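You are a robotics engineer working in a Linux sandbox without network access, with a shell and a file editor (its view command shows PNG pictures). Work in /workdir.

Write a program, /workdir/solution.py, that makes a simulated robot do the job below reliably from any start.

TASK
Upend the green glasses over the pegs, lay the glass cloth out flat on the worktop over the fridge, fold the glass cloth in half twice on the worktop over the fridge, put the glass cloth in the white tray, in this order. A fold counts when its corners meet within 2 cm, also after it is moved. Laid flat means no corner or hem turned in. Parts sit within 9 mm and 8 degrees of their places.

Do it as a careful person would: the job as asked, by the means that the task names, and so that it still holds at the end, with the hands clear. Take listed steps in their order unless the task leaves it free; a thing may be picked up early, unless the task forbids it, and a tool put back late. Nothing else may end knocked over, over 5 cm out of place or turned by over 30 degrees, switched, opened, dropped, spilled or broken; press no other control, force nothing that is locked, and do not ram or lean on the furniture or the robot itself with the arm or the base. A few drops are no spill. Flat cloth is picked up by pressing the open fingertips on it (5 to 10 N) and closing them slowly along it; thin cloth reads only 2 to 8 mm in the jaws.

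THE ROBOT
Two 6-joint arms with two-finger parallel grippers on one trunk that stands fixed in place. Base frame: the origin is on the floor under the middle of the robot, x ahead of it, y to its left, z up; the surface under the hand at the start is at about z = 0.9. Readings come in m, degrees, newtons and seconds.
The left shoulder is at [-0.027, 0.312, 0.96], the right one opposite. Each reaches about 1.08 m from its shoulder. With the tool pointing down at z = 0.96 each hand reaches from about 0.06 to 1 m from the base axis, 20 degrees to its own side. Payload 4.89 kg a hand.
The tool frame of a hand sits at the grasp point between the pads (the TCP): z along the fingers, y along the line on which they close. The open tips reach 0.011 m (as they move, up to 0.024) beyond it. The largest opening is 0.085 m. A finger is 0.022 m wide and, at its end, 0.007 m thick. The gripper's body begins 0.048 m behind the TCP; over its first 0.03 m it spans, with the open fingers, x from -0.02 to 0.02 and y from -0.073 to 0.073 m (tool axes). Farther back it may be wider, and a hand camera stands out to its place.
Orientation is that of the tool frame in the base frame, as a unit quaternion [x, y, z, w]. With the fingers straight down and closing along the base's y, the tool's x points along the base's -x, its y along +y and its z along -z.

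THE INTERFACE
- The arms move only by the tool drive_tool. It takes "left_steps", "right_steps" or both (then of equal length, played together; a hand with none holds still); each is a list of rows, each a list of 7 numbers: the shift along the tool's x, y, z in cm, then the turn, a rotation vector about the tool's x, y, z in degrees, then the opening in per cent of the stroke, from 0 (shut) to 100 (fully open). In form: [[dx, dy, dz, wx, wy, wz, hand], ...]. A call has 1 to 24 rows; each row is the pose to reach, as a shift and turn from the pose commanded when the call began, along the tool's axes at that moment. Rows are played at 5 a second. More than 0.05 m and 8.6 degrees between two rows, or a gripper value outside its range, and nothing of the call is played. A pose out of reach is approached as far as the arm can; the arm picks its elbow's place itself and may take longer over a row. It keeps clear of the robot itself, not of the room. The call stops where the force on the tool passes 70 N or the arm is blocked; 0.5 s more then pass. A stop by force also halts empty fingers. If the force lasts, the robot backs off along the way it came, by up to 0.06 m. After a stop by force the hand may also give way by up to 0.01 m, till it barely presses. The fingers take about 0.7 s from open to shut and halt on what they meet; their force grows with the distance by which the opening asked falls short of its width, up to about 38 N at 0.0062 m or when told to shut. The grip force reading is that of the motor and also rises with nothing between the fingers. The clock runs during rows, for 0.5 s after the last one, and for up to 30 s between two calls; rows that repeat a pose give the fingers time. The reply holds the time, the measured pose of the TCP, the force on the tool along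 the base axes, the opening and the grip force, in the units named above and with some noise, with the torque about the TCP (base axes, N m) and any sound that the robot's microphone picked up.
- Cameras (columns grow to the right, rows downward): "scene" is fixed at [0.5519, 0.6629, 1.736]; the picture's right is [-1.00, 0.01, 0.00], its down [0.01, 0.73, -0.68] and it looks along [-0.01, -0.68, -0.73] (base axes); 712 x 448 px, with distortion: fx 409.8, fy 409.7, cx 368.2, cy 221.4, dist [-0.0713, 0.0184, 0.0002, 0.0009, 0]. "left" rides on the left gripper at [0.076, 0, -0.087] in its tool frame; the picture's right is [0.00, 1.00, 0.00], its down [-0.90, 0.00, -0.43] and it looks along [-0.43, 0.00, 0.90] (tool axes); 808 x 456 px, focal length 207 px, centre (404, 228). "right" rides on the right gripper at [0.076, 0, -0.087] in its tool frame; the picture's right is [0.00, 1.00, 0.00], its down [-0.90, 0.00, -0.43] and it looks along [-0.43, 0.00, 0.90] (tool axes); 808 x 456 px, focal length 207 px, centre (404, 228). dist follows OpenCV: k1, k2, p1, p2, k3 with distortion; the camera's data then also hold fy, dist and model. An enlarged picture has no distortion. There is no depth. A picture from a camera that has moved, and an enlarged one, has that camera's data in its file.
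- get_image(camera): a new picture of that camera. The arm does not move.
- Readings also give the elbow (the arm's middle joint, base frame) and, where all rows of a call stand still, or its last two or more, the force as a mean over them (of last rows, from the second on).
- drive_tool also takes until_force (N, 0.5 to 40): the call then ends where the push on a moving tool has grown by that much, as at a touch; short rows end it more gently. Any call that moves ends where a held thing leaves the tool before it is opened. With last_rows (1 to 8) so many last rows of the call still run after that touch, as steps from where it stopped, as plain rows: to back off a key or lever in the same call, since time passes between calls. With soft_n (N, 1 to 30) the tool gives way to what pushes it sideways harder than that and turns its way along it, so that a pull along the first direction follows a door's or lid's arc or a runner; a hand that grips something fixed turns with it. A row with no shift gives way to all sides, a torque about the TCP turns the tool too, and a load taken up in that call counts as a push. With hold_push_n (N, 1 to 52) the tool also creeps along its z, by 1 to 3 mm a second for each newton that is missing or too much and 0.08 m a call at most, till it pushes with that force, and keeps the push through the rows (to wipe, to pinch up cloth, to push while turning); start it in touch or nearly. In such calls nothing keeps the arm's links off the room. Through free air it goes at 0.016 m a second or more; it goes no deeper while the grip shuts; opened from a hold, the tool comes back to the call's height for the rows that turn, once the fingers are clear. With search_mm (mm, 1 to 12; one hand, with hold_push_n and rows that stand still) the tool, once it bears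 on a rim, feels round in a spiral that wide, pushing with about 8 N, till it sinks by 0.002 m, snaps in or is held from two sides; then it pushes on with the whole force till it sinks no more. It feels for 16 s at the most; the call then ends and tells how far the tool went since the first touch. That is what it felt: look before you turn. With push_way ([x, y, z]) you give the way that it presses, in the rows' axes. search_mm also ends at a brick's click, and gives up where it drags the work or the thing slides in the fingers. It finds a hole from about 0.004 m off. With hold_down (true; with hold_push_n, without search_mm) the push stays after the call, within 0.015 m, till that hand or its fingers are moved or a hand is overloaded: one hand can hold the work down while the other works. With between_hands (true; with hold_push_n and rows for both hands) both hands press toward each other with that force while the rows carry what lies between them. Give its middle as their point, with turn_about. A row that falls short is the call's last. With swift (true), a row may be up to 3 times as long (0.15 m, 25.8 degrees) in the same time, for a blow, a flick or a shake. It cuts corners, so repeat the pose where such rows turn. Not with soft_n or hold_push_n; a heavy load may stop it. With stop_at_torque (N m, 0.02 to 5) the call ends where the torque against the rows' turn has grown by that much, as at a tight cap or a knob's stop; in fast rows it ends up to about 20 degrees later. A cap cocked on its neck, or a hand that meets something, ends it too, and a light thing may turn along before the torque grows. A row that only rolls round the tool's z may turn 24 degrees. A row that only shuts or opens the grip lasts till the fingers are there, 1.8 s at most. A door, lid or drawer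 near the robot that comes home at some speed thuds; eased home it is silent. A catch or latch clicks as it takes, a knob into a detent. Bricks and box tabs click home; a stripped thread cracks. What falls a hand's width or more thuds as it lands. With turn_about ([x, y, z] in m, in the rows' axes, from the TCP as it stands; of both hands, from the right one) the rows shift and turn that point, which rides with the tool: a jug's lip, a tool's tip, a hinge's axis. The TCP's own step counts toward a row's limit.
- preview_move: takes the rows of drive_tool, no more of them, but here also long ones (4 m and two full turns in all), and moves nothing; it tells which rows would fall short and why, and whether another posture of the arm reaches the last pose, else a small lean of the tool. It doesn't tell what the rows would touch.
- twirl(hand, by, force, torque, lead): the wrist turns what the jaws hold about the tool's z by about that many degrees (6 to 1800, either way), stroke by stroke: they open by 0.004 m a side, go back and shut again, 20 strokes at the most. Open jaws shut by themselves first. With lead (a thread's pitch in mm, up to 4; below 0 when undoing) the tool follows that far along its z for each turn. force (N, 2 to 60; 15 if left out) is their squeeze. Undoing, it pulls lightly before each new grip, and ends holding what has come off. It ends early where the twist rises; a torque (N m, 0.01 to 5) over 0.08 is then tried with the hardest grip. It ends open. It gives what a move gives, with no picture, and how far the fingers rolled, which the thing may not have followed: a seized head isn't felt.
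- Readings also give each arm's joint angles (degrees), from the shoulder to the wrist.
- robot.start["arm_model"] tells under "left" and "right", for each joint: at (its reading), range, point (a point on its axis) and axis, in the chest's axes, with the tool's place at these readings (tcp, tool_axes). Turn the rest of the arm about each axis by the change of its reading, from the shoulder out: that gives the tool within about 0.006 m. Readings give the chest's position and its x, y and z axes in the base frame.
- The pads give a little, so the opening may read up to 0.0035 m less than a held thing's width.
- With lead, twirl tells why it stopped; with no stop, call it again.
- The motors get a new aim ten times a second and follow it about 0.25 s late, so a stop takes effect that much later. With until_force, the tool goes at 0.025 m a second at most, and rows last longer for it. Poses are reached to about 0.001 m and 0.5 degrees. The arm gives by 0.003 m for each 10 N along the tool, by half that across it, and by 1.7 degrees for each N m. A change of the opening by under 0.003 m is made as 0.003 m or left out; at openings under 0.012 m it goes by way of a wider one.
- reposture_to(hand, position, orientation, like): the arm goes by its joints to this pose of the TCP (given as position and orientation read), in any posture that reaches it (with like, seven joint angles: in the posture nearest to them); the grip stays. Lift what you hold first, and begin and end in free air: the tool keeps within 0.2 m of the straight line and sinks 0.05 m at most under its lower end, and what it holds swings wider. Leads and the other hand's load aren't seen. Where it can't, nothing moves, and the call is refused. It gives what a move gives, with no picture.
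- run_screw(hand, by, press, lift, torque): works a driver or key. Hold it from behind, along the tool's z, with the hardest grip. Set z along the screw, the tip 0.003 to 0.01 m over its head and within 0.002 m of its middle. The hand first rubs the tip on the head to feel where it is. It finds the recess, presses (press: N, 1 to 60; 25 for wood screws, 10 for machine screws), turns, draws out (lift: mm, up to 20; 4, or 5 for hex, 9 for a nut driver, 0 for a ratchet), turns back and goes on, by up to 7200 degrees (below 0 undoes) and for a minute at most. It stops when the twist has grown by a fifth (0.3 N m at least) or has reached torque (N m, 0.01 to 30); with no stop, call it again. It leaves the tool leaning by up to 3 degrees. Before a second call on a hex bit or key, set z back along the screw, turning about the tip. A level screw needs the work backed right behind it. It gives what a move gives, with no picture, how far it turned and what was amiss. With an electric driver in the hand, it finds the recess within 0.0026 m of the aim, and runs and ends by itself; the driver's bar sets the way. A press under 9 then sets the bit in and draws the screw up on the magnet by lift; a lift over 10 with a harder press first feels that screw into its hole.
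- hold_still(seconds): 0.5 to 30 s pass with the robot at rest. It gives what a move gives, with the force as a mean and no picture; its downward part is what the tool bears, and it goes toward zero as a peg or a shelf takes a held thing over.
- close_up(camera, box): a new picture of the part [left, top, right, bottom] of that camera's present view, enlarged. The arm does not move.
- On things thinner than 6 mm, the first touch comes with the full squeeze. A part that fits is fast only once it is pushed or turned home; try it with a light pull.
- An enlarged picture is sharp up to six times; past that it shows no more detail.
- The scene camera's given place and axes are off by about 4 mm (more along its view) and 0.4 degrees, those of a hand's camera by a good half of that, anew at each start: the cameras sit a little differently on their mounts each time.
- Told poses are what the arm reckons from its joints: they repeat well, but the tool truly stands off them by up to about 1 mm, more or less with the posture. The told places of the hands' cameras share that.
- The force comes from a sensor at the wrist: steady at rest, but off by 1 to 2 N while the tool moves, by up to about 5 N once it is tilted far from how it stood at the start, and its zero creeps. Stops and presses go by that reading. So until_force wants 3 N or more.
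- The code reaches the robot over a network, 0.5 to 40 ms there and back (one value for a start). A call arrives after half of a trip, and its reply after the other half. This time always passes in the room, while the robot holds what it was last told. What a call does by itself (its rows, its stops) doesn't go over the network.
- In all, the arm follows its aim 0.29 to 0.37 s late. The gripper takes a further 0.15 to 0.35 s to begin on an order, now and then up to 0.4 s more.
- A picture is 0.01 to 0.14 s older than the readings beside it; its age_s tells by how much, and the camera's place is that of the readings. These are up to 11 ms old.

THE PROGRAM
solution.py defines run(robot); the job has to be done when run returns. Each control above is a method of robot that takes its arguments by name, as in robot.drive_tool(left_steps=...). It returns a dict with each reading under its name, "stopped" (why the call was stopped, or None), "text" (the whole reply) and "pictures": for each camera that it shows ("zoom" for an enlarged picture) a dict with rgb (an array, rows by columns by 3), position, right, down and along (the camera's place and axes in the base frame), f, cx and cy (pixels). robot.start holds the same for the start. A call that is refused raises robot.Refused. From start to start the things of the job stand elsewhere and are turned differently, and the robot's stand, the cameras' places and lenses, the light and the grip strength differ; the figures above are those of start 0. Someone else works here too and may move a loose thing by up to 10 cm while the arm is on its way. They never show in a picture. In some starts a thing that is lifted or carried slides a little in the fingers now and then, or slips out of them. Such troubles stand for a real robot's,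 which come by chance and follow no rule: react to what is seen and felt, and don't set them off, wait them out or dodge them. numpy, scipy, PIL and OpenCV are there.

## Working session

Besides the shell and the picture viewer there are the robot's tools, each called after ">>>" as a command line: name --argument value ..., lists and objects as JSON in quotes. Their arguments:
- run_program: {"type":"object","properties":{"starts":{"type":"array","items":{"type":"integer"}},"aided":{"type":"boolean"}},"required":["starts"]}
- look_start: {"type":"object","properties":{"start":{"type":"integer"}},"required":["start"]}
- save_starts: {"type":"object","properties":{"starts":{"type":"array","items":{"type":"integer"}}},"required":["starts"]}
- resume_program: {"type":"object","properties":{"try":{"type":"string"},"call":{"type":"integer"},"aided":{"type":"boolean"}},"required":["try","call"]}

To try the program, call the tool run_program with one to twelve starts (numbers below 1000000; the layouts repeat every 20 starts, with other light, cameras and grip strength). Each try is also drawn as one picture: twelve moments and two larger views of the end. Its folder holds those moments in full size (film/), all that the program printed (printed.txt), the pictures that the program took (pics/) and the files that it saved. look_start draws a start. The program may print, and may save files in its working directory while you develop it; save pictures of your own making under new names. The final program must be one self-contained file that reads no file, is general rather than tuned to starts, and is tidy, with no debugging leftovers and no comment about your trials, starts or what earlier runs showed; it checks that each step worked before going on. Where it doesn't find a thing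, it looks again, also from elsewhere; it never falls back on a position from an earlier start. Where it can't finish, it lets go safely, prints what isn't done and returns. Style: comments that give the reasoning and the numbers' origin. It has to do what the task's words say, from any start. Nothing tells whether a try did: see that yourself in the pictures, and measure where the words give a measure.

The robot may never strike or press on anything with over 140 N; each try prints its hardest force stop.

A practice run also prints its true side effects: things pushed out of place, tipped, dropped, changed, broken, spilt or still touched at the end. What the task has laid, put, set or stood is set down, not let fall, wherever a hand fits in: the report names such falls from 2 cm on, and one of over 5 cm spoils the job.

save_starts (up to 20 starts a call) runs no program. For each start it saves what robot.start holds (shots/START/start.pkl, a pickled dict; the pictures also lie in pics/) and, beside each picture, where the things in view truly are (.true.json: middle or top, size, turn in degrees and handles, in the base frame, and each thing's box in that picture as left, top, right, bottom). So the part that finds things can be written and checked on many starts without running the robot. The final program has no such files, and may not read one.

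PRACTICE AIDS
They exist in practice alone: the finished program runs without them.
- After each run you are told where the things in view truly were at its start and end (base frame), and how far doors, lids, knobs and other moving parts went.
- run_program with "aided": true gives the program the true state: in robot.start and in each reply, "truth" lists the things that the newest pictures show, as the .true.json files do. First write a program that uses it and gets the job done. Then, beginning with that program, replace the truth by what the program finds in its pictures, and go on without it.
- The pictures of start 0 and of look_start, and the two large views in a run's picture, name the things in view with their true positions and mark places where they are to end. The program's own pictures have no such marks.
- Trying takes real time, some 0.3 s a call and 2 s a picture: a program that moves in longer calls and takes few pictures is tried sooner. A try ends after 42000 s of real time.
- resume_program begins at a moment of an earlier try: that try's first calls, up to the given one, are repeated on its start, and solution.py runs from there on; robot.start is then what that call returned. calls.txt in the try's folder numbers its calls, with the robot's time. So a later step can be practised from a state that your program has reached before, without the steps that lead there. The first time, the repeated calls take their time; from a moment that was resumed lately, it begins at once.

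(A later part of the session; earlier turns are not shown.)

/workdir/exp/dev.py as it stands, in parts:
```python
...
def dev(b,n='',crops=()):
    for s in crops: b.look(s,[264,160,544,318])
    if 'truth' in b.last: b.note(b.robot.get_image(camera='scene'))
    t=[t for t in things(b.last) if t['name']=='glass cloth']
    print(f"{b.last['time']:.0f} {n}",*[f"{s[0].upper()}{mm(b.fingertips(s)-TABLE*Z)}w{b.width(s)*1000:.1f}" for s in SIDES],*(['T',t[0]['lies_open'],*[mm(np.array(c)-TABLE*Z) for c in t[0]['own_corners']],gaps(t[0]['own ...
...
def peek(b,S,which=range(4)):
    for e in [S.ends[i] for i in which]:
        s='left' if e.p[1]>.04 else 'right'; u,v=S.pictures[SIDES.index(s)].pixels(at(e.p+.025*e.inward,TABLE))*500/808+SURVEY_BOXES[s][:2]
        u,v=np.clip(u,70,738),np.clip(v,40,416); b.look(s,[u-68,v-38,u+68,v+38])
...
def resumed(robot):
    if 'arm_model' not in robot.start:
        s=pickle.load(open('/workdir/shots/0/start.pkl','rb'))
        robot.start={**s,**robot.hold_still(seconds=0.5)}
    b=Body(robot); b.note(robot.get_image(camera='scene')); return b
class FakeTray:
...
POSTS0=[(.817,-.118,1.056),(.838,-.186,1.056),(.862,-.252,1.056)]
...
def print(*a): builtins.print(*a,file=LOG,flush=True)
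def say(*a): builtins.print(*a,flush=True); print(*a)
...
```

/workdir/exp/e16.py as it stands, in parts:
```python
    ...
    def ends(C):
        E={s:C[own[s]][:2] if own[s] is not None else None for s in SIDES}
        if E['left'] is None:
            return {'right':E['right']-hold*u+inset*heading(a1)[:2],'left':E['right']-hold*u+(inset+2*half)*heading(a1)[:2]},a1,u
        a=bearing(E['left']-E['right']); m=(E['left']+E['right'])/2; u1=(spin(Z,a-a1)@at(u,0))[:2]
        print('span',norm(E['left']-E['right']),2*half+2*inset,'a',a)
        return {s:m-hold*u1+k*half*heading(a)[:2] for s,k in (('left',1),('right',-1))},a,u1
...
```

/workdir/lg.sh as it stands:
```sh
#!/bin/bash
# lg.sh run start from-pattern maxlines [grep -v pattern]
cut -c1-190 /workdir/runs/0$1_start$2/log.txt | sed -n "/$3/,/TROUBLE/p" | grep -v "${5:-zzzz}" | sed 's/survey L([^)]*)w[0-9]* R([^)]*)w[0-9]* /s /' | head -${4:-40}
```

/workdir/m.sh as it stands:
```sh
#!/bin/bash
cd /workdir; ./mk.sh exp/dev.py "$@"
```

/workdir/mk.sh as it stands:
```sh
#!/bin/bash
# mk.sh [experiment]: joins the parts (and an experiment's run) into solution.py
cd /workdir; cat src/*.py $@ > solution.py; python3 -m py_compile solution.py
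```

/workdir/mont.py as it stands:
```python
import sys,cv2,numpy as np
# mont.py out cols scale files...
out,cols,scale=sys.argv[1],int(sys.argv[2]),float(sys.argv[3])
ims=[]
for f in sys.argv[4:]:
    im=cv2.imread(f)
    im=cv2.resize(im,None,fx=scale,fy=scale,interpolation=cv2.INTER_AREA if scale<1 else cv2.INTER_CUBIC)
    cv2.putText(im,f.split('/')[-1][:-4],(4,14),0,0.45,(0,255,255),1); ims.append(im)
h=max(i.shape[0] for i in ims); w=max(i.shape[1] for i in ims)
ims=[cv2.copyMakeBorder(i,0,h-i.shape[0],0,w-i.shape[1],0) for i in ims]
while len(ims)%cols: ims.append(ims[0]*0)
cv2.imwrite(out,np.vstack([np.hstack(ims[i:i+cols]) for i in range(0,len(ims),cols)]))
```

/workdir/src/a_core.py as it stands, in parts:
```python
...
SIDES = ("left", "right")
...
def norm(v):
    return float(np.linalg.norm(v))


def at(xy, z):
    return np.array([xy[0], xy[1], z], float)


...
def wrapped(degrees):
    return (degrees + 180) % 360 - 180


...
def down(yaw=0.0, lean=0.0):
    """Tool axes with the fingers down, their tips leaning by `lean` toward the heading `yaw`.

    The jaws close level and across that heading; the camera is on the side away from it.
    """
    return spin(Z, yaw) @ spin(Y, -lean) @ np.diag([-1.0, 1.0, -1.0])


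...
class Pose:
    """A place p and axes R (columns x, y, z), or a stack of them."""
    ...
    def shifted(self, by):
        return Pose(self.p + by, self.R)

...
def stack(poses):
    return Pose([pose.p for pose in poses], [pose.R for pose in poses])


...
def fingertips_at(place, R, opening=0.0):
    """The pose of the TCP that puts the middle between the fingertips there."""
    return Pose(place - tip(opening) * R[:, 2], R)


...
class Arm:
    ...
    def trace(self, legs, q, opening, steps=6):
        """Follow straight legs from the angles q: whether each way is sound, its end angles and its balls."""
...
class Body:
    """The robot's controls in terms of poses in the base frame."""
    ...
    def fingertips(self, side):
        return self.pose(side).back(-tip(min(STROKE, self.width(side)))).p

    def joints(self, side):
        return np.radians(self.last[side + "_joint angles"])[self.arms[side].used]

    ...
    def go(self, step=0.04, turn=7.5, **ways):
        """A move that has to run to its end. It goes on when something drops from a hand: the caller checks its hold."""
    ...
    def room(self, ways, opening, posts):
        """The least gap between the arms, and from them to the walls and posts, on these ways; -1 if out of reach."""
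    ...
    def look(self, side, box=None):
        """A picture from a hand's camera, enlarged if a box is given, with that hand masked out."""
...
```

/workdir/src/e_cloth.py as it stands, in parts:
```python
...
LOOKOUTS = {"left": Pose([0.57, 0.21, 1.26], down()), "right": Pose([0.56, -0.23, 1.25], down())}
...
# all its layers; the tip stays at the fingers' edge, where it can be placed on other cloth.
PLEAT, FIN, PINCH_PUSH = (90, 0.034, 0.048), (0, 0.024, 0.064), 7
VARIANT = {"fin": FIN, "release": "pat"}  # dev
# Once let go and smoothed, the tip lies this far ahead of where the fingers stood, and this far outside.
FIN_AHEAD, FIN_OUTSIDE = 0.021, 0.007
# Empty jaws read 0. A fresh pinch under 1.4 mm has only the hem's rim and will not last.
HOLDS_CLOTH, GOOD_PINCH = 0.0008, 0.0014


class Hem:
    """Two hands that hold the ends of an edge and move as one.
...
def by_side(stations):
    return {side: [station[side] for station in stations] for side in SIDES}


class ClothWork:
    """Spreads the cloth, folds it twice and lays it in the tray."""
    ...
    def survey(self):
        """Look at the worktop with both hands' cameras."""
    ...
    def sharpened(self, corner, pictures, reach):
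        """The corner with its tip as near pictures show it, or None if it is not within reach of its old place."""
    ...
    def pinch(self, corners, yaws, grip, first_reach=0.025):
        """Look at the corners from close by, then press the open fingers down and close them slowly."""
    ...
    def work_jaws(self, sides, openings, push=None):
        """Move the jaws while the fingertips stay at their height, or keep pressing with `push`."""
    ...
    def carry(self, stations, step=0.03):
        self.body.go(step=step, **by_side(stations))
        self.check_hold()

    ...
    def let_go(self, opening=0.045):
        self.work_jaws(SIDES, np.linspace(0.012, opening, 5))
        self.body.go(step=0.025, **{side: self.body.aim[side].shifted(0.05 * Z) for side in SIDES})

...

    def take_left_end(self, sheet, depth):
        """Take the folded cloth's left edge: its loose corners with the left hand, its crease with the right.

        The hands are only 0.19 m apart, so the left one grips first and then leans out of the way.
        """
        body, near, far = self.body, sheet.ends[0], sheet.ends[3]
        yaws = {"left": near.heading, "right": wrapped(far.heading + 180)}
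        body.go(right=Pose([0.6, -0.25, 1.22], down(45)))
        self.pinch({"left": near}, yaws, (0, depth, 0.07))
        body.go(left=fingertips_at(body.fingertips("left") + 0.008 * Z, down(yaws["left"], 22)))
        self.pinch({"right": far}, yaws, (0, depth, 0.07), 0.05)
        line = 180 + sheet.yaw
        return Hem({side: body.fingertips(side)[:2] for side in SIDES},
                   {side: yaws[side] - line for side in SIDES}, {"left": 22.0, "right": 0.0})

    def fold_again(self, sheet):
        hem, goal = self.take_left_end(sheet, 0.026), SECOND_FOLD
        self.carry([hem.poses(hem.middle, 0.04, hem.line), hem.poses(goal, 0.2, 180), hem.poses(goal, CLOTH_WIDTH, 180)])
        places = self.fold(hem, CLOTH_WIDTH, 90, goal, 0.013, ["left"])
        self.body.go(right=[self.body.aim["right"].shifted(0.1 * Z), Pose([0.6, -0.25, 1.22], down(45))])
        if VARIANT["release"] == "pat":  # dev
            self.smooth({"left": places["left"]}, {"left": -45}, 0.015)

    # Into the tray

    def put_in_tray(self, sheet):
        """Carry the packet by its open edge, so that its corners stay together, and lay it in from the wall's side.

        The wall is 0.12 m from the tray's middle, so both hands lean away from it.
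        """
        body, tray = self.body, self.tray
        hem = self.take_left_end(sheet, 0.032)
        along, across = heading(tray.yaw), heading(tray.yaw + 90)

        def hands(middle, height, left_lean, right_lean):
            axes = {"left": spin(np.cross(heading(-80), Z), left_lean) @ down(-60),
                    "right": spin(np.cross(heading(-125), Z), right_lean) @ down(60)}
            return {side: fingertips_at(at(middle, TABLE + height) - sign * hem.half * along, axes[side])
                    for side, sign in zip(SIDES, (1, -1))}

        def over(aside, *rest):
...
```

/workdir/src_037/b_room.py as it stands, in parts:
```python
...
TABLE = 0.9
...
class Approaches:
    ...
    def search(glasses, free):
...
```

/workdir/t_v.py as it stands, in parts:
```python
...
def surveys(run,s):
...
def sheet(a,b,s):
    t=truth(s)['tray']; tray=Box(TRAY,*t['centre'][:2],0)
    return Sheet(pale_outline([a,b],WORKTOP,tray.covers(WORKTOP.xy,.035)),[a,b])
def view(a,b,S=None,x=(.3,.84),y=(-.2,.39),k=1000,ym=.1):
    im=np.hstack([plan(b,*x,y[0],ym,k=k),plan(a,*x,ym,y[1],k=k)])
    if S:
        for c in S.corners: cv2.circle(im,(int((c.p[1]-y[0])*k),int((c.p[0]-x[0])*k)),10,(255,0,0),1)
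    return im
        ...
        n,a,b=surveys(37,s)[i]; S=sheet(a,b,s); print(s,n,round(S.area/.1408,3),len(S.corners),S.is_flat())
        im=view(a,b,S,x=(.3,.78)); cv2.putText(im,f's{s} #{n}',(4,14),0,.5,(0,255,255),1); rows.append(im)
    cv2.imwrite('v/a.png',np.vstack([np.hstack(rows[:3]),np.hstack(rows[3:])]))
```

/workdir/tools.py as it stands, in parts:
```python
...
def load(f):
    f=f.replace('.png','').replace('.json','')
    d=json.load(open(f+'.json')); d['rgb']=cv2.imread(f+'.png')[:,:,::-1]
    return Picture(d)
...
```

View /workdir/v/a.png

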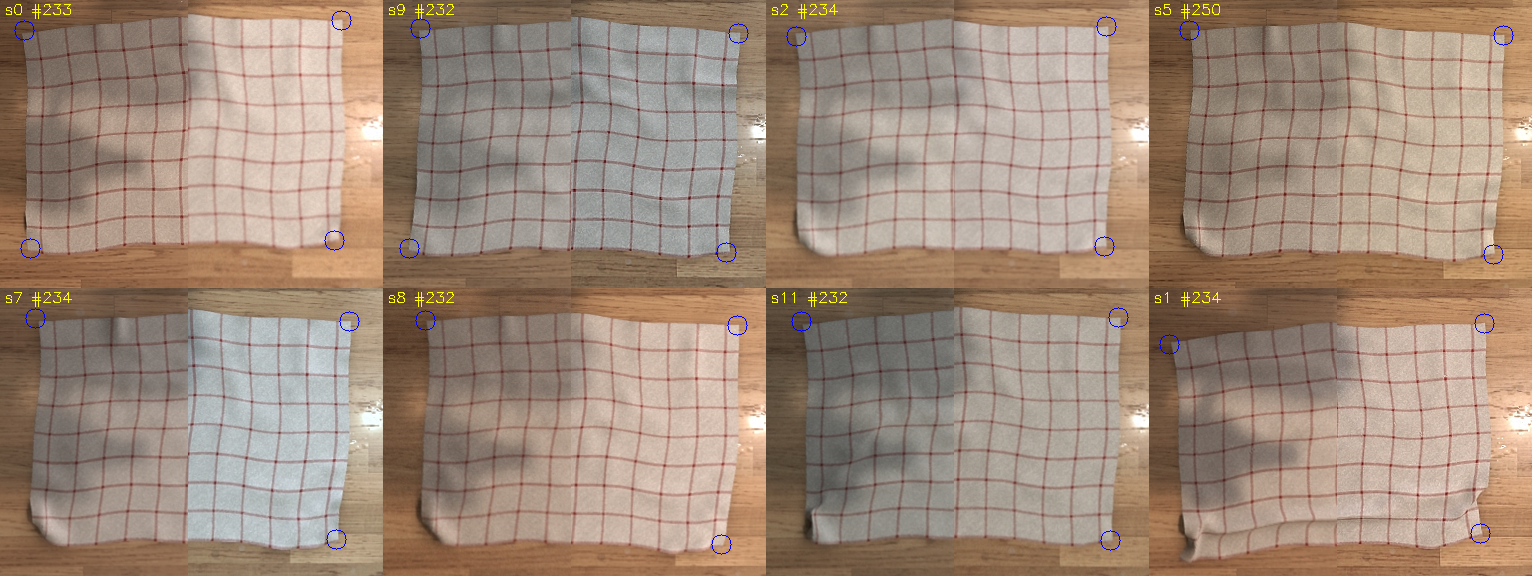

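```bash
cd /workdir; cat > t_tab.py <<'E'
import re,sys,numpy as np
def vec(s): return np.array([float(v) for v in s.split(',')])
def parse(l):
    H=[(vec(a),float(w)) for a,w in re.findall(r'[LR]\((-?\d+,-?\d+,-?\d+)\)w([\d.]+)',l)]
    C=np.array([vec(c) for c in re.findall(r'\((-?\d+,-?\d+,-?\d+)\)',l.split(' T ')[1])]); return H,C
def log(run,s): return open(f'/workdir/runs/{int(run):03d}_start{s}/log.txt').read().split('== flat',1)[-1].split('Traceback')[0]
if __name__=='__main__':
  for s in sys.argv[2:]:
    L=log(sys.argv[1],s).split('== fold1')[0].split('\n'); out=''; idx=None
    for l in L:
        if ' T ' not in l: continue
        H,C=parse(l)
        if ' pinched ' in l:
            idx=[np.linalg.norm(C-h,axis=1).argmin() for h,w in H]; out='pinch '+' '.join(f"c{i}:w{w} tab{np.linalg.norm((C[i]-h)[:2]):.0f}" for (h,w),i in zip(H,idx))
        elif ' laid ' in l:
            P=[h for h,w in H]; out+=' laid '+' '.join(f"w{w} tab{np.linalg.norm((C[i]-h)[:2]):.0f}z{C[i][2]:.0f}" for (h,w),i in zip(H,idx)); out+=f' x{P[0][0]:.0f}'
        elif ' survey ' in l and 'laid' in out:
            print(s,out,'end',*[f"{np.linalg.norm((C[i]-h)[:2]):.0f}" for h,i in zip(P,idx)],l.split(' T ')[1].split()[0]); out=''
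E
grep -H variant runs/037_start*/log.txt | cut -c10-70 | grep -v "0.014" | tr '\n' ' '; echo; python3 t_tab.py 37 1 5 9 13 2 6 10 14 2>&1 | cut -c1-150; echo; python3 t_tab.py 39 0 1 2 3 5 6 7 8 9 10 11
```

```text
start1/log.txt:variant 1 (90, 0.034, 0.048) {'slide': 0.035,  start10/log.txt:variant 10 (90, 0.042, 0.052) {'slide': 0.035 start13/log.txt:variant 13 (90, 0.034, 0.048) {'slide': 0.035 start14/log.txt:variant 14 (90, 0.042, 0.052) {'slide': 0.05, start2/log.txt:variant 2 (90, 0.042, 0.052) {'slide': 0.05, ' start5/log.txt:variant 5 (90, 0.034, 0.048) {'slide': 0.05, ' 
1 pinch c0:w2.0 tab9 c1:w2.0 tab11 laid w2.0 tab8z1 w2.0 tab12z1 x369 end 68 75 1.0
1 pinch c3:w3.0 tab16 c2:w3.0 tab9 laid w2.0 tab21z1 w2.0 tab4z1 x680 end 61 65 1.0
5 pinch c1:w2.0 tab11 c0:w4.0 tab10 laid w2.0 tab10z1 w2.0 tab6z1 x679 end 77 60 0.99
5 pinch c2:w3.0 tab6 c3:w2.0 tab9 laid w2.0 tab17z1 w2.0 tab11z1 x373 end 84 73 1.0
5 pinch c1:w3.0 tab11 c0:w3.0 tab9 laid w3.0 tab10z1 w2.0 tab19z1 x677 end 74 65 1.0
Traceback (most recent call last):
  File "/workdir/t_tab.py", line 9, in <module>
    L=log(sys.argv[1],s).split('== fold1')[0].split('\n'); out=''; idx=None
      ~~~^^^^^^^^^^^^^^^
  File "/workdir/t_tab.py", line 6, in log
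    def log(run,s): return open(f'/workdir/runs/{int(run):03d}_start{s}/log.txt').read().split('== flat',1)[-1].split('Traceback')[0]
                           ~~~~^^^^^^^^^^^^^^^^^^^^^^^^^^^^^^^^^^^^^^^^^^^^^^^^^^
FileNotFoundError: [Errno 2] No such file or directory: '/workdir/runs/037_start9/log.txt'

0 pinch c1:w2.3 tab12 c0:w2.7 tab7 laid w2.3 tab12z1 w2.7 tab1z1 x629 end 49 65 1.0
1 pinch c1:w2.7 tab16 c0:w2.4 tab18 laid w2.7 tab18z1 w2.0 tab28z14 x628 end 64 99 0.97
1 pinch c2:w2.4 tab7 c3:w2.7 tab12 laid w2.4 tab1z1 w2.4 tab11z1 x420 end 41 65 0.99
2 pinch c1:w3.1 tab12 c0:w2.3 tab11 laid w2.7 tab15z1 w2.3 tab2z1 x628 end 61 41 1.0
2 pinch c2:w2.3 tab6 c3:w2.7 tab10 laid w3.5 tab12z1 w2.7 tab11z1 x419 end 75 57 1.0
3 pinch c1:w2.8 tab11 c0:w2.8 tab9 laid w2.8 tab11z1 w2.8 tab4z1 x630 end 74 31 0.99
3 pinch c2:w2.8 tab1 c3:w2.8 tab10 laid w2.0 tab1z18 w2.8 tab16z1 x424 end 45 64 1.0
5 pinch c1:w2.6 tab9 c0:w3.3 tab10 laid w2.6 tab9z1 w2.0 tab4z1 x630 end 74 37 1.0
5 pinch c1:w2.6 tab12 c2:w2.3 tab12 laid w2.6 tab11z1 w2.3 tab1z1 x719 end 31 58 0.49
6 pinch c1:w3.2 tab19 c0:w2.1 tab7 laid w3.2 tab22z1 w2.1 tab3z1 x630 end 80 34 0.99
6 pinch c2:w2.4 tab9 c3:w2.8 tab15 laid w2.4 tab13z2 w2.4 tab19z1 x422 end 74 75 0.99
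7 pinch c1:w3.2 tab14 c0:w2.9 tab9 laid w3.2 tab12z1 w2.9 tab4z1 x629 end 74 40 0.99
7 pinch c2:w3.2 tab13 c3:w2.9 tab13 laid w1.9 tab12z1 w2.9 tab12z1 x419 end 37 71 0.97
8 pinch c1:w2.8 tab15 c0:w2.1 tab8 laid w2.8 tab15z1 w2.1 tab1z1 x630 end 78 27 0.99
8 pinch c2:w2.3 tab8 c3:w2.8 tab10 laid w2.3 tab1z1 w2.3 tab11z1 x422 end 35 61 0.98
9 pinch c1:w2.4 tab8 c0:w3.3 tab11 laid w2.4 tab10z1 w2.1 tab6z1 x628 end 72 74 1.0
10 pinch c1:w3.2 tab16 c0:w2.3 tab10 laid w3.2 tab18z1 w2.3 tab20z3 x630 end 80 99 1.0
11 pinch c1:w2.3 tab11 c0:w2.1 tab9 laid w2.3 tab10z1 w1.6 tab2z1 x628 end 72 48 0.98
```

```bash
cd /workdir; python3 t_tab.py 37 13 2 10 14 2>&1 | cut -c1-150; for s in 5 6 7 8 11; do echo "-- $s"; python3 - $s <<'E'
import sys; from t_tab import *
L=log(39,sys.argv[1]).split('\n'); i=[k for k,l in enumerate(L) if 'not in the fingers' in l][0]
print('\n'.join(l[:150] for l in L[i-5:i] if 'dent' not in l))
E
done
```

```text
13 pinch c1:w3.0 tab15 c0:w3.0 tab13 laid w3.0 tab15z1 w2.0 tab8z1 x681 end 61 84 1.0
13 pinch c1:w3.0 tab16 c0:w2.0 tab11 laid w3.0 tab20z1 w2.0 tab16z1 x678 end 68 68 1.0
13 pinch c1:w4.0 tab13 c0:w5.0 tab11 laid w2.0 tab22z1 w2.0 tab13z6 x680 end 64 41 0.99
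2 pinch c1:w2.0 tab19 c0:w2.0 tab16 laid w2.0 tab19z1 w2.0 tab18z6 x758 end 89 96 1.0
10 pinch c1:w2.0 tab22 c0:w2.0 tab14 laid w2.0 tab21z1 w2.0 tab22z1 x759 end 91 93 1.0
14 pinch c1:w3.0 tab17 c0:w2.0 tab12 laid w3.0 tab20z1 w2.0 tab6z2 x679 end 85 81 1.0
-- 5
   tip (380,332) (376,334)
   tip (373,-103) (371,-105)
422 pinched L(400,311,1)w0.0 R(393,-79,1)w2.3 T 0.98 (652,-93,1) (680,314,3) (396,311,0) (386,-85,0) 
   tip (376,334) (374,330)
440 pinched L(397,303,1)w4.0 R(394,-79,1)w2.3 T 0.95 (652,-93,1) (667,321,3) (391,307,0) (386,-85,0) 
-- 6
   option False (0, 0) 91 0.092
   tip (653,301) (652,303)
   tip (660,-131) (664,-124)
453 pinched L(631,277,1)w2.8 R(643,-98,1)w1.8 T 0.95 (650,-106,0) (643,286,0) (362,317,1) (370,-112,2) 
-- 7
438 pinched L(636,273,2)w2.9 R(641,-110,1)w1.3 T 0.96 (648,-116,1) (649,278,1) (376,317,1) (374,-114,3) 
   tip (663,-137) (671,-128)
451 pinched L(636,273,2)w2.9 R(651,-100,1)w1.9 T 0.94 (657,-106,0) (649,278,1) (378,310,1) (390,-119,3) 
   span 0.391 [-1.6 -2.   0.6] [-0.4  1.4  0. ]
457 hang L(501,299,357)w2.4 R(500,-101,357)w1.9 T 0.08 (507,-101,347) (516,285,342) (505,305,70) (495,-121,79) 
-- 8
   option False (0, 0) 92 0.078
   tip (670,299) (671,300)
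   tip (681,-119) (683,-123)
452 pinched L(647,276,1)w2.8 R(660,-98,2)w2.3 T 0.96 (666,-102,0) (661,282,0) (395,319,1) (388,-110,2) 
-- 11
   option True (0, 0) 90 0.077
   tip (372,330) (370,331)
   tip (377,-111) (380,-112)
395 pinched L(394,307,1)w1.6 R(402,-85,1)w2.9 T 0.99 (674,-114,1) (675,318,4) (390,311,0) (394,-92,0) 
```

```bash
cd /workdir; cat > t_f.py <<'E'
import sys; from t_tab import *
run=sys.argv[1]
for s in sys.argv[2:]:
    T=open(f'/workdir/runs/{int(run):03d}_start{s}/log.txt').read()
    if '== fold1' not in T: continue
    print('==',s,re.search(r"variant.*",T).group(0)[8:70])
    for l in T.split('== fold1')[1].split('== fold2')[0].split('Traceback')[0].split('\n'):
        if ' T ' not in l: continue
        n=l.split()[1]; H,C=parse(l); f=lambda v:'('+','.join(f'{x:.0f}' for x in v)+')'
        if n=='pinched': idx=[np.linalg.norm(C-h,axis=1).argmin() for h,w in H]; low=[i^1 for i in idx]; print('  pinched',*[f'w{w} {np.linalg.norm((C[i]-h)[:2]):.0f}z{C[i][2]:.0f}' for (h,w),i in zip(H,idx)],end='')
        if n=='hang': print(' | hang',*[f(C[j]-h*(1,1,0)) for (h,w),j in zip(H,low)],end='')
        if n=='laid': print(' laid',*[f(C[j]) for j in low],end='')
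        if n=='down': P=[h for h,w in H]; print()
        if n in('down','released','survey'): print('  ',n,'tip-fing',*[f((C[i]-h*(1,1,0))*(-1,sg,1)) for h,i,sg in zip(P,idx,(1,-1))],'top-low',*[f((C[i]-C[j])*(-1,sg,1)) for i,j,sg in zip(idx,low,(1,-1))],*(['low',*[f(C[j]) for j in low]] if n!='released' else []))
E
python3 t_f.py 39 0 1 2 3 9 10
```

```text
== 0 0 {'fin': (0, 0.024, 0.064), 'release': 'pat'}
  pinched w2.0 4z3 w2.7 25z14 | hang (-51,-14,35) (-13,-42,69) laid (430,80,1) (507,-209,1) | hang (-4,-2,32) (40,-29,69) laid (436,87,1) (496,-213,3)
   down tip-fing (3,2,13) (19,19,20) top-low (-20,-1,12) (73,-10,16) low (436,88,1) (495,-214,4)
   released tip-fing (32,-4,5) (21,15,12) top-low (9,-7,4) (75,-14,8)
   survey tip-fing (55,-18,2) (21,24,3) top-low (19,-9,1) (78,-9,0) low (423,76,1) (498,-218,3)
== 1 1 {'fin': (0, 0.018, 0.056), 'release': 'press'}
  pinched w1.5 6z26 w2.7 13z14 | hang (-31,8,37) (-2,3,44) laid (424,114,6) (449,-174,1)
   down tip-fing (2,2,33) (10,9,20) top-low (-24,-9,28) (-10,13,19) low (419,115,5) (449,-176,1)
   released tip-fing (22,3,4) (18,12,10) top-low (-5,-8,2) (-0,15,9)
   survey tip-fing (22,3,4) (18,12,10) top-low (-5,-8,2) (-0,15,9) low (418,115,2) (451,-177,1)
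== 2 2 {'fin': (0, 0.013, 0.048), 'release': 'pat'}
  pinched w2.0 5z18 w2.3 21z2 | hang (-39,6,20) (1,-10,29) laid (411,110,1) (427,-198,1)
   down tip-fing (2,2,26) (11,12,8) top-low (-24,-7,25) (-8,1,7) low (404,110,1) (428,-199,1)
   released tip-fing (17,0,7) (12,14,4) top-low (-11,-9,6) (-8,3,3)
   survey tip-fing (24,-5,6) (18,6,5) top-low (-12,-10,5) (-9,1,4) low (394,106,1) (420,-193,1)
== 3 3 {'fin': (0, 0.024, 0.064), 'release': 'press'}
  pinched w2.4 5z3 w3.2 24z20 | hang (-20,-9,37) (24,-36,67) laid (440,83,1) (532,-195,1) | hang (-7,-8,35) (44,-33,72) laid (439,84,1) (525,-201,1)
   down tip-fing (4,4,11) (21,17,26) top-low (-20,3,10) (106,-0,25) low (440,83,1) (525,-201,1)
   released tip-fing (16,5,3) (22,17,1) top-low (-1,-4,2) (107,-0,0)
   survey tip-fing (16,5,3) (22,17,1) top-low (-1,-4,2) (107,-0,0) low (447,91,1) (525,-201,1)
== 9 9 {'fin': (0, 0.024, 0.064), 'release': 'press'}
  pinched w2.1 8z3 w3.3 20z8 | hang (-51,2,35) (-55,-20,60) laid (422,104,1) (446,-202,16)
   down tip-fing (7,5,12) (13,14,16) top-low (-19,-8,11) (-10,-5,7) low (421,104,1) (445,-203,9)
   released tip-fing (9,12,3) (21,13,6) top-low (-13,-5,2) (-0,-6,5)
   survey tip-fing (9,12,3) (21,13,6) top-low (-13,-5,2) (-0,-6,5) low (425,108,1) (447,-203,1)
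== 10 10 {'fin': (0, 0.018, 0.056), 'release': 'pat'}
  pinched w2.1 1z1 w3.6 13z1 | hang (4,7,32) (17,-9,47) laid (428,113,1) (442,-197,2)
   down tip-fing (3,3,9) (8,8,8) top-low (-20,-7,8) (-11,-12,1) low (419,114,1) (443,-197,7)
   released tip-fing (10,0,3) (22,-0,3) top-low (-13,-10,2) (2,-21,0)
   survey tip-fing (27,-4,3) (45,-18,1) top-low (-5,-10,2) (13,-26,-4) low (410,110,1) (430,-185,5)
```

```bash
cd /workdir; for s in 1 9; do echo "-- $s"; ./lg.sh 39 $s "== fold2" 34 "tip (" | sed '/== tray/,$d'; done
```

```text
-- 1
== fold2
493 pinched L(438,95,1)w2.4 R(600,-250,295)w0.0 T 0.45 (435,-168,6) (438,-154,1) (427,105,42) (436,97,39) G 15 12 all 275
509 pinched L(437,95,6)w2.4 R(588,126,2)w4.4 T 0.42 (447,-163,7) (448,-148,1) (415,114,39) (425,106,41) G 16 13 all 281
514 hang L(394,49,317)w2.4 R(546,49,316)w2.0 T 0.1 (330,71,82) (363,60,99) (374,69,350) (383,61,351) G 39 12 all 274
519 laid L(393,-180,146)w2.4 R(546,-181,146)w2.0 T 0.21 (305,-126,9) (355,-131,14) (373,-160,179) (382,-169,181) G 50 13 all 193
522 hang L(394,48,317)w2.4 R(545,49,316)w2.0 T 0.09 (342,93,83) (374,68,99) (374,69,350) (383,60,352) G 44 13 all 274
526 laid L(393,-181,146)w2.4 R(546,-181,146)w2.0 T 0.22 (301,-124,9) (355,-130,14) (372,-160,179) (381,-169,181) G 55 13 all 195
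530 hang L(395,49,317)w2.4 R(546,49,316)w2.0 T 0.09 (347,94,83) (376,67,98) (374,69,350) (383,60,352) G 42 13 all 274
534 laid L(393,-181,146)w2.4 R(546,-180,146)w2.0 T 0.22 (302,-120,9) (355,-132,14) (372,-160,179) (381,-169,181) G 55 13 all 196
536 back L(385,-91,61)w2.4 R(522,-90,61)w2.0 T 0.23 (302,-120,8) (355,-132,14) (364,-71,94) (373,-79,96) G 55 12 all 120
538 back L(384,-61,29)w2.4 R(521,-60,28)w2.0 T 0.24 (302,-120,8) (354,-131,14) (364,-40,62) (373,-49,64) G 53 13 all 115
540 down L(384,-51,10)w2.4 R(522,-50,10)w2.0 T 0.25 (302,-120,9) (352,-129,14) (364,-30,43) (373,-39,45) G 51 13 all 114
545 released L(387,-53,63)w50.3 R(522,-51,60)w50.3 T 0.27 (302,-120,9) (349,-129,15) (346,-47,24) (358,-41,17) G 48 15 all 97
   S 0.254 (171,219,159,191) (547,-206)140L89 (550,-44)-134L71 (349,-55)-39S58 (304,-123)-28S65
552 survey L(570,210,334)w0.0 R(559,-231,323)w0.0 T 0.27 (302,-120,9) (349,-129,15) (346,-47,24) (358,-41,17) G 48 15 all 97
-- 9
== fold2
419 pinched L(444,94,-1)w3.3 R(600,-251,294)w0.0 T 0.45 (432,-177,5) (431,-181,1) (430,108,10) (445,91,6) G 6 23 all 289
430 pinched L(443,94,5)w3.3 R(603,117,1)w3.6 T 0.43 (444,-172,5) (444,-177,1) (427,109,7) (442,93,12) G 6 22 all 287
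435 hang L(390,49,318)w3.3 R(551,50,317)w3.6 T 0.09 (332,24,82) (339,21,89) (375,65,320) (390,48,325) G 10 23 all 251
440 laid L(390,-180,147)w3.3 R(552,-180,147)w3.6 T 0.21 (308,-164,7) (333,-141,2) (375,-165,150) (389,-181,155) G 34 22 all 170
443 hang L(390,49,317)w3.3 R(551,50,317)w3.6 T 0.09 (341,51,82) (354,32,86) (375,65,320) (390,48,325) G 23 23 all 248
447 laid L(390,-180,147)w3.3 R(551,-180,148)w3.6 T 0.21 (305,-154,7) (335,-142,3) (375,-165,150) (389,-182,155) G 33 23 all 172
450 hang L(390,49,318)w3.3 R(551,51,317)w3.6 T 0.09 (343,58,82) (354,35,87) (375,65,320) (389,48,325) G 26 23 all 248
455 laid L(389,-180,147)w3.3 R(551,-180,147)w3.6 T 0.21 (305,-153,8) (334,-142,3) (375,-165,150) (389,-181,155) G 31 22 all 172
457 back L(381,-91,62)w3.3 R(519,-99,63)w3.6 T 0.22 (305,-153,7) (334,-142,3) (367,-75,65) (381,-93,70) G 31 23 all 116
459 back L(381,-60,30)w3.3 R(485,-52,29)w3.6 T 0.23 (304,-153,7) (334,-141,3) (365,-46,32) (380,-62,37) G 33 22 all 126
460 down L(380,-51,10)w3.3 R(486,-42,10)w3.6 T 0.24 (304,-154,7) (333,-141,3) (364,-37,13) (380,-52,18) G 32 22 all 132
465 released L(383,-53,61)w50.1 R(485,-43,63)w50.1 T 0.26 (304,-154,7) (332,-141,4) (368,-28,4) (374,-63,74) G 31 78 all 141
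   S 0.242 (219,216,191,124) (540,-204)143L91
471 survey L(572,209,333)w0.0 R(561,-229,325)w0.0 T 0.27 (304,-154,7) (332,-141,4) (370,-26,1) (365,-33,1) G 31 9 all 144
```

```bash
cd /workdir; cat > t_a.py <<'E'
from t_v import *
rows=[]
for k in (-2,-1):
  for s in (1,2,9,0):
    n,a,b=surveys(39,s)[k]; 
    im=view(a,b,None,x=(.28,.68),y=(-.26,.16),k=900,ym=.0); cv2.putText(im,f's{s} #{n}',(4,14),0,.5,(0,255,255),1); rows.append(im)
cv2.imwrite('v/a.png',np.vstack([np.hstack(rows[:4]),np.hstack(rows[4:])]))
E
python3 t_a.py
```

```text
(no output)
```

View /workdir/v/a.png

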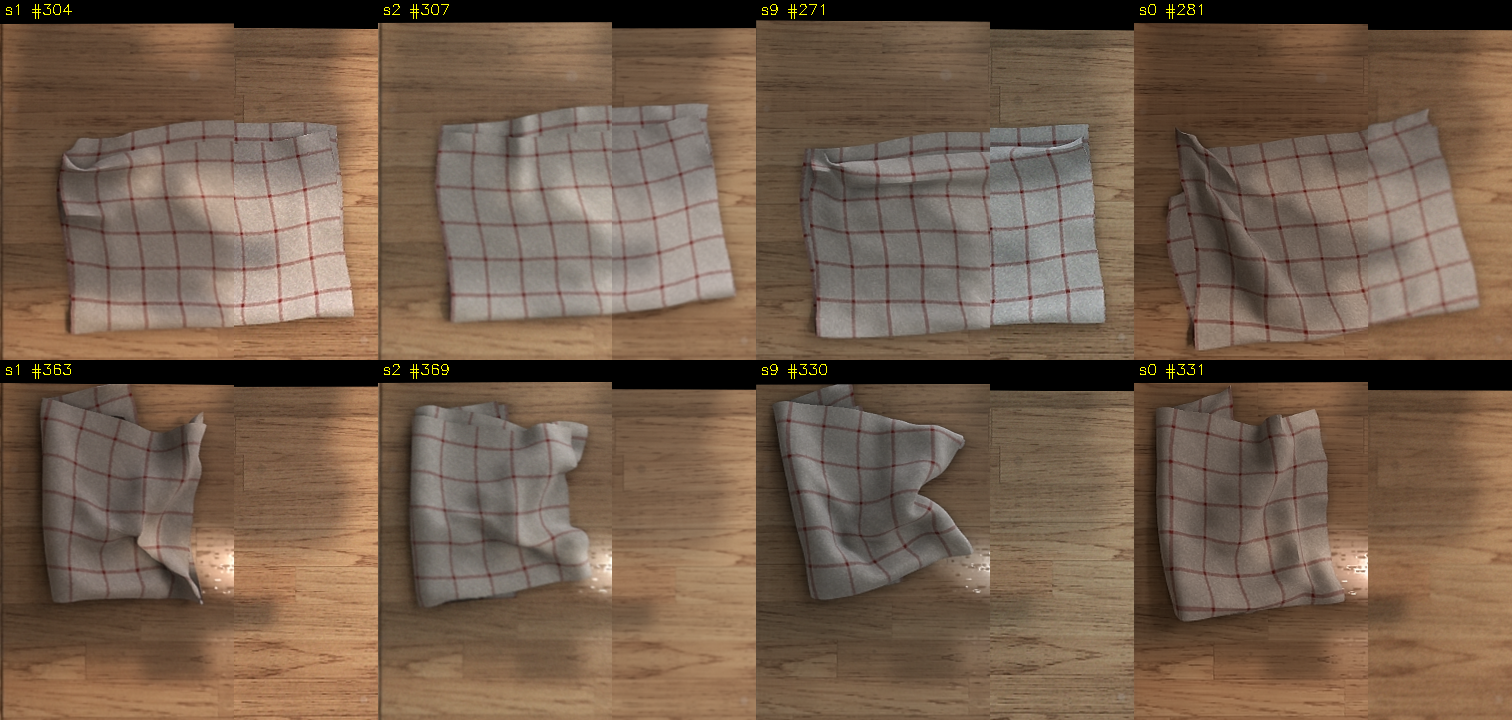

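```bash
cd /workdir
cat tools.py | head -30; cat > t_r.py <<'E'
from tools import *
import pickle
class Rb: start=pickle.load(open('shots/0/start.pkl','rb'))
b=Body(Rb)
def setq(ways):
    for s,w in ways.items():
        ok,q,_=b.arms[s].trace([stack([p]) for p in w],b.joints(s),0.0,steps=8)
        J=np.array(b.last[s+'_joint angles'],float); J[b.arms[s].used]=np.degrees(q[0]); b.last={**b.last,s+'_joint angles':J}; b.aim[s]=w[-1]
        if not ok[0]: return False
    return True
def reset(): b.last=Rb.start; setq({s:[LOOKOUTS[s]] for s in SIDES})
posts=[(.77,-.146,1.056),(.775,-.216,1.056),(.78,-.286,1.056)]
if __name__=='__main__':
  for x0,y0 in ((.42,-.19),(.38,-.19),(.38,-.15)):
    for ll,(r0,r1),rl in itertools.product((0,12,22),((-45,45),(-45,-45),(135,135),(45,45),(90,90),(-90,-90)),(0,)):
        out=[]
        def st(t,h): return {'left':fingertips_at(at((x0+.012,y0+.012+t*.28),TABLE+h),down(45-90*t,ll)),'right':fingertips_at(at((x0+.2,y0+.012+t*.28),TABLE+h),down(r0+(r1-r0)*t,rl))}
        reset(); W=by_side([st(0,.14),st(0,.0),st(.5,.15),st(1,.01),st(1,.1)])
        setq({s:w[:1] for s,w in W.items()})
        for k in range(1,5):
            out.append(round(1000*b.room({s:[w[k]] for s,w in W.items()},.05 if k in(1,4) else 0.,posts))); setq({s:[w[k]] for s,w in W.items()})
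        if min(out)>5: print(x0,y0,'lean',ll,'right',r0,r1,out)
E
python3 t_r.py
```

```text
import json,glob,pickle,sys,cv2,numpy as np
ns={}
for f in sorted(glob.glob('/workdir/src/*.py')): exec(compile(open(f).read(),f,'exec'),ns)
globals().update({k:v for k,v in ns.items() if not k.startswith('__')})
def load(f):
    f=f.replace('.png','').replace('.json','')
    d=json.load(open(f+'.json')); d['rgb']=cv2.imread(f+'.png')[:,:,::-1]
    return Picture(d)
def draw(im,pic,pts,col=(0,255,255),k=1,closed=True):
    px=(pic.pixels(pts)+0.5)*k-0.5
    cv2.polylines(im,[np.round(px*16).astype(np.int32)],closed,col,1,cv2.LINE_AA,4)
def ring(c,r,n=40):
    a=np.linspace(0,2*np.pi,n,endpoint=False); return np.array(c)+r*np.c_[np.cos(a),np.sin(a),0*a]
def big(pic,k=2):
    return cv2.resize(pic.rgb[:,:,::-1],None,fx=k,fy=k,interpolation=cv2.INTER_CUBIC)
def truth(s):
    T={}
    for c in ['scene','right','left']:
        for t in json.load(open(f'/workdir/shots/{s%20}/pics/000_{c}.true.json'))['things']:
            T[t['name']+str(t.get('centre',''))]=t
    T=list(T.values())
    return dict(glasses=np.array([t['centre'] for t in T if 'juice' in t['name']]),board=[t for t in T if t['name']=='peg board'][0],tray=[t for t in T if t['name']=='white tray'][0])
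def plan(pic,x0,x1,y0,y1,k=2000,z=0.901):
    """rectified top view: image right=+y, down=+x"""
    yy,xx=np.meshgrid(np.arange(y0,y1,1/k),np.arange(x0,x1,1/k))
    m=pic.pixels(np.stack([xx,yy,0*xx+z],-1)).astype(np.float32)
    return cv2.remap(pic.rgb[:,:,::-1],m[...,0],m[...,1],cv2.INTER_CUBIC)
def pics(run,kind=''):
    return [f for f in sorted(glob.glob(f'/workdir/runs/{run:03d}_*/pics/*{kind}*.png'),key=lambda f:int(f.split('/')[-1].split('_')[0]))]
0.42 -0.19 lean 12 right -45 45 [28, 35, 50, 67]
0.42 -0.19 lean 12 right -45 -45 [28, 35, 58, 67]
0.42 -0.19 lean 12 right 135 135 [28, 35, 57, 67]
0.42 -0.19 lean 12 right 45 45 [28, 35, 58, 67]
0.42 -0.19 lean 12 right 90 90 [28, 35, 58, 67]
0.42 -0.19 lean 12 right -90 -90 [28, 35, 58, 67]
0.42 -0.19 lean 22 right -45 45 [23, 62, 72, 102]
0.42 -0.19 lean 22 right -45 -45 [23, 62, 82, 81]
0.42 -0.19 lean 22 right 135 135 [23, 52, 96, 104]
0.42 -0.19 lean 22 right 45 45 [23, 62, 96, 102]
0.42 -0.19 lean 22 right 90 90 [23, 52, 96, 98]
0.42 -0.19 lean 22 right -90 -90 [23, 52, 96, 98]
0.38 -0.19 lean 12 right -45 45 [28, 35, 50, 69]
0.38 -0.19 lean 12 right -45 -45 [28, 35, 59, 69]
0.38 -0.19 lean 12 right 135 135 [28, 35, 59, 69]
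0.38 -0.19 lean 12 right 45 45 [29, 35, 59, 69]
0.38 -0.19 lean 12 right 90 90 [28, 35, 59, 69]
0.38 -0.19 lean 12 right -90 -90 [28, 35, 59, 69]
0.38 -0.19 lean 22 right -45 45 [27, 56, 72, 102]
0.38 -0.19 lean 22 right -45 -45 [27, 56, 82, 81]
0.38 -0.19 lean 22 right 135 135 [27, 56, 98, 106]
0.38 -0.19 lean 22 right 45 45 [27, 56, 98, 102]
0.38 -0.19 lean 22 right 90 90 [27, 56, 98, 98]
0.38 -0.19 lean 22 right -90 -90 [27, 56, 98, 98]
0.38 -0.15 lean 12 right -45 45 [29, 37, 50, 73]
0.38 -0.15 lean 12 right -45 -45 [29, 37, 63, 69]
0.38 -0.15 lean 12 right 135 135 [29, 37, 63, 73]
0.38 -0.15 lean 12 right 45 45 [29, 37, 63, 73]
0.38 -0.15 lean 12 right 90 90 [29, 37, 63, 73]
0.38 -0.15 lean 12 right -90 -90 [29, 37, 63, 73]
0.38 -0.15 lean 22 right -45 45 [37, 67, 72, 103]
0.38 -0.15 lean 22 right -45 -45 [37, 67, 82, 81]
0.38 -0.15 lean 22 right 135 135 [37, 67, 102, 109]
0.38 -0.15 lean 22 right 45 45 [37, 67, 102, 103]
0.38 -0.15 lean 22 right 90 90 [37, 67, 100, 98]
0.38 -0.15 lean 22 right -90 -90 [37, 67, 100, 98]
```

```bash
cd /workdir; python3 - <<'E'
p='src/e_cloth.py'; s=open(p).read()
s=s.replace('PLEAT, FIN, PINCH_PUSH = (90, 0.034, 0.048), (0, 0.024, 0.064), 7','PLEAT, FIN, PINCH_PUSH = (90, 0.04, 0.05), (0, 0.016, 0.054), 7')
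s=s.replace('VARIANT = {"fin": FIN, "release": "pat"}','VARIANT = {"fin": FIN, "release": "press", "turn": 90, "depth": 0.018, "release2": "press"}')
s=s.replace('FIN_AHEAD, FIN_OUTSIDE = 0.021, 0.007','FIN_AHEAD, FIN_OUTSIDE = 0.017, 0.008')
old=s[s.index('    def take_left_end'):s.index('    # Into the tray')]
new='''    def take_end(self, near, far, depth):
        """Take an end of the folded cloth: its loose corners with the left hand, its crease with the right.

        The hands are only 0.19 m apart, so the left one grips first and then leans out of the way.
        """
        body, grip = self.body, (0, depth, 0.03 + 1.4 * depth)
        yaws = {"left": near.heading, "right": wrapped(far.heading + 180)}
        body.go(right=Pose([0.6, -0.36, 1.22], down(yaws["right"])))
        self.pinch({"left": near}, yaws, grip)
        body.go(left=fingertips_at(body.fingertips("left") + 0.008 * Z, down(yaws["left"], LEFT_LEAN)))
        self.pinch({"right": far}, yaws, grip, 0.05)
        return yaws

    def fold_again(self, sheet):
        """The right end over the top onto the left one; hung up, the lower corners would fall apart."""
        body, lying = self.body, {"left": sheet.ends[0], "right": sheet.ends[3]}
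        yaws = self.take_end(sheet.ends[1], sheet.ends[2], VARIANT["depth"])
        starts, pictures = {side: body.fingertips(side)[:2] for side in SIDES}, {side: [] for side in SIDES}
        length = np.mean([norm(lying[side].p - starts[side]) for side in SIDES])

        def over(back, up):
            station = {}
            for side, turn, lean in (("left", -VARIANT["turn"], LEFT_LEAN), ("right", 90, 0)):
                end = lying[side].p + 0.016 * lying[side].inward
                share = 1 - back / length
                station[side] = fingertips_at(at(starts[side] + share * (end - starts[side]), TABLE + up),
                                              down(yaws[side] + turn * share, lean))
            return station

        self.carry([over(length - 0.03, 0.045)], 0.02)
        dev(body, "lifted", ["left"])  # dev
        for stations, reach in ((((length / 2 + 0.01, length / 2), (length / 2 - 0.03, length / 2 - 0.015), (0.04, 0.065)), 0.04),
                                (((0.01, 0.035),), 0.02)):
            self.carry([over(*station) for station in stations], 0.02)
            dev(body, "back")  # dev
            for side in SIDES:
                pictures[side].insert(0, body.look(side))
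            lying["left"] = self.sharpened(lying["left"], pictures["left"], reach) or lying["left"]
        self.carry([over(0.001, 0.024), over(0, 0.014)], 0.02)
        dev(body, "down", ["left"])  # dev
        if VARIANT["release2"] == "press":
            body.go(left=fingertips_at(body.fingertips("left"), down(yaws["left"] - VARIANT["turn"], 10)))
            self.work_jaws(SIDES, [0.0] * 4 + [*np.linspace(0.012, 0.05, 7)], 4)
            body.go(step=0.025, **{side: body.aim[side].shifted(0.06 * Z) for side in SIDES})
        else:
            self.let_go()
        dev(body, "released", ["left"])  # dev
        body.go(right=[body.aim["right"].shifted(0.1 * Z), Pose([0.6, -0.25, 1.22], down(45))])

'''
s=s.replace(old,new)
s=s.replace('''        hem = self.take_left_end(sheet, 0.032)
''','''        yaws, line = self.take_end(sheet.ends[0], sheet.ends[3], 0.026), 180 + sheet.yaw
        hem = Hem({side: body.fingertips(side)[:2] for side in SIDES},
                  {side: yaws[side] - line for side in SIDES}, {"left": LEFT_LEAN, "right": 0.0})
''')
s=s.replace('HOLDS_CLOTH, GOOD_PINCH = 0.0008, 0.0014','HOLDS_CLOTH, GOOD_PINCH = 0.0008, 0.0014\nLEFT_LEAN = 20')
open(p,'w').write(s)
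E
for s in 1 2 9; do grep -n "close_up" runs/039_start$s/calls.txt | tail -14 | cut -c1-60 | head -3; done; grep -n "== fold2" -B2 runs/039_start2/log.txt | cut -c1-150; sed -n 303,312p runs/039_start2/calls.txt | cut -c1-100
cat > exp/e29.py <<'E'
import traceback
def run(robot):
    b=resumed(robot); W=ClothWork(b,FakeTray(),POSTS0); VARIANT.update(turn=90,depth=.018,release2='air')
    try:
        S=W.survey(); print('== fold2'); W.fold_again(S); S=W.survey(); peek(b,S,(0,3))
    except Exception as e:
        say('TROUBLE',repr(e)[:100],round(b.last['time'])); print(traceback.format_exc()[-900:]); print(b.last['text'][:300]); dev(b,'trouble')
E
./m.sh exp/e29.py
```

```text
263:263 477.4 s close_up
264:264 477.4 s close_up
267:267 480.4 s close_up
264:264 472.5 s close_up
270:270 482.1 s close_up
271:271 482.1 s close_up
233:233 404.9 s close_up
236:236 407.8 s close_up
237:237 407.8 s close_up
103-   S 0.486 (296,213,321,212) (423,-189)43L86 (607,138)-126L91
104-482 survey L(572,209,334)w0.0 R(558,-230,325)w0.0 T 0.51 (429,-194,5) (420,-193,1) (394,106,1) (406,96,6) G 10 16 all 302
105:== fold2
303 527.2 s get_image
304 530.0 s drive_tool
305 530.0 s get_image
306 534.5 s drive_tool
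307 534.5 s get_image
308 534.5 s get_image
309 534.5 s get_image
310 537.0 s drive_tool
311 537.0 s get_image
312 537.0 s get_image
```

>>> resume_program --try "runs/039_start2" --call 272 --aided true

```text
start 2: the program ran to its end; ended at 536 s after 46 calls; force stops 0; side effects: none; picture: runs/040_start2/film.png
truly, at the start (base frame, m): peg board middle [0.879, -0.278, 0.947], turned -88.0 degrees; green juice glass middle [0.625, -0.199, 0.97], turned -111.0 degrees; green juice glass middle [0.644, -0.282, 0.97], turned -70.0 degrees; green juice glass middle [0.738, -0.367, 0.97], turned -104.0 degrees; green juice glass middle [0.681, -0.446, 0.97], turned -92.0 degrees; green juice glass middle [0.687, -0.52, 0.97], turned -72.0 degrees; glass cloth middle [0.473, -0.271, 0.916], its own corners [[0.364, -0.347, 0.901], [0.594, -0.361, 0.903], [0.588, -0.199, 0.901], [0.357, -0.215, 0.901]], 28% lying open; worktop over the fridge top [0.57, 0.06, 0.9], turned -90.0 degrees; cloth tray top [0.485, -0.486, 0.904], turned 4.0 degrees; white tray middle [0.485, -0.486, 0.915], turned 4.0 degrees
truly, at the end (base frame, m): peg board middle [0.879, -0.278, 0.947], turned -88.0 degrees; green juice glass middle [0.88, -0.415, 0.986], turned -138.0 degrees; green juice glass middle [0.879, -0.345, 0.986], turned -170.0 degrees; green juice glass middle [0.875, -0.134, 0.986], turned -67.0 degrees; green juice glass middle [0.876, -0.206, 0.986], turned -67.0 degrees; green juice glass middle [0.876, -0.275, 0.986], turned -98.0 degrees; glass cloth middle [0.511, 0.06, 0.908], its own corners [[0.42, 0.062, 0.91], [0.428, 0.069, 0.911], [0.41, 0.111, 0.901], [0.422, 0.101, 0.903]], 24% lying open; worktop over the fridge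 top [0.57, 0.06, 0.9], turned -90.0 degrees; cloth tray top [0.485, -0.486, 0.904], turned 4.0 degrees; small wine glass middle [0.62, 0.495, 0.976], turned -90.0 degrees; teaspoon middle [0.65, 0.415, 0.907], turned -4.0 degrees; white tray middle [0.485, -0.486, 0.915], turned 4.0 degrees; kitchen scale tare button middle [0.864, 0.205, 0.919], slid to -0.0 (shut 0.0, open 0.002)
truly, parts that move: kitchen scale tare button slides from 0 (shut) to 2 (open) mm: -0 at the start, -0 to -0 on the way, -0 at the end; kettle switch turns from 0 (shut) to 14 (open) degrees: 0 at the start, 0 to 0 on the way, 0 at the end
```

```bash
cd /workdir; cut -c1-170 runs/040_start2/log.txt | sed 's/survey L([^)]*)w[0-9.]* R([^)]*)w[0-9.]* /s /'; cd runs/040_start2/pics; F=$(ls *_zoom.png | tail -n +3 | grep -v zzz); echo $F; python3 ../../../mont.py ../../../v/a.png 3 0.6 $(echo $F | cut -d' ' -f1,2,3,5,6,7)
```

```text
   S 0.485 (295,214,320,211) (423,-189)43L79 (606,138)-126L92
484 s T 0.51 (429,-194,5) (420,-193,1) (394,106,1) (406,96,6) G 10 16 all 302
== fold2
   tip (424,-188) (421,-194)
500 pinched L(435,-181,2)w3.5 R(599,-360,296)w0.0 T 0.49 (425,-193,18) (427,-189,15) (391,102,1) (404,93,5) G 5 16 all 297
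   tip (638,-181) (617,-191)
516 pinched L(434,-181,7)w3.5 R(603,-179,1)w3.5 T 0.45 (422,-197,17) (424,-192,15) (404,99,1) (417,90,5) G 6 16 all 297
518 lifted L(431,-153,41)w3.5 R(601,-150,41)w3.1 T 0.42 (416,-167,52) (419,-163,50) (404,99,1) (417,90,5) G 5 16 all 271
522 back L(411,59,64)w3.5 R(593,85,60)w3.1 T 0.21 (393,68,72) (399,66,71) (405,102,1) (418,93,5) G 6 16 all 80
   tip (396,106) (403,100)
523 back L(415,81,34)w3.5 R(593,115,31)w3.1 T 0.22 (399,92,42) (405,89,41) (405,102,1) (418,93,5) G 7 16 all 43
   tip (403,100) (403,101)
524 down L(415,91,13)w3.5 R(593,125,9)w3.1 T 0.22 (399,104,21) (405,101,20) (405,102,1) (418,93,3) G 7 16 all 28
530 released L(414,90,62)w45.2 R(595,124,59)w45.2 T 0.24 (420,62,10) (428,69,11) (410,111,1) (422,101,3) G 11 16 all 51
   S 0.223 (117,233,161,204) (620,-10)137S87 (412,112)-55L48
536 s T 0.24 (420,62,10) (428,69,11) (410,111,1) (422,101,3) G 11 16 all 51
339_zoom.png 350_zoom.png 354_zoom.png 358_zoom.png 359_zoom.png 361_zoom.png 362_zoom.png
```

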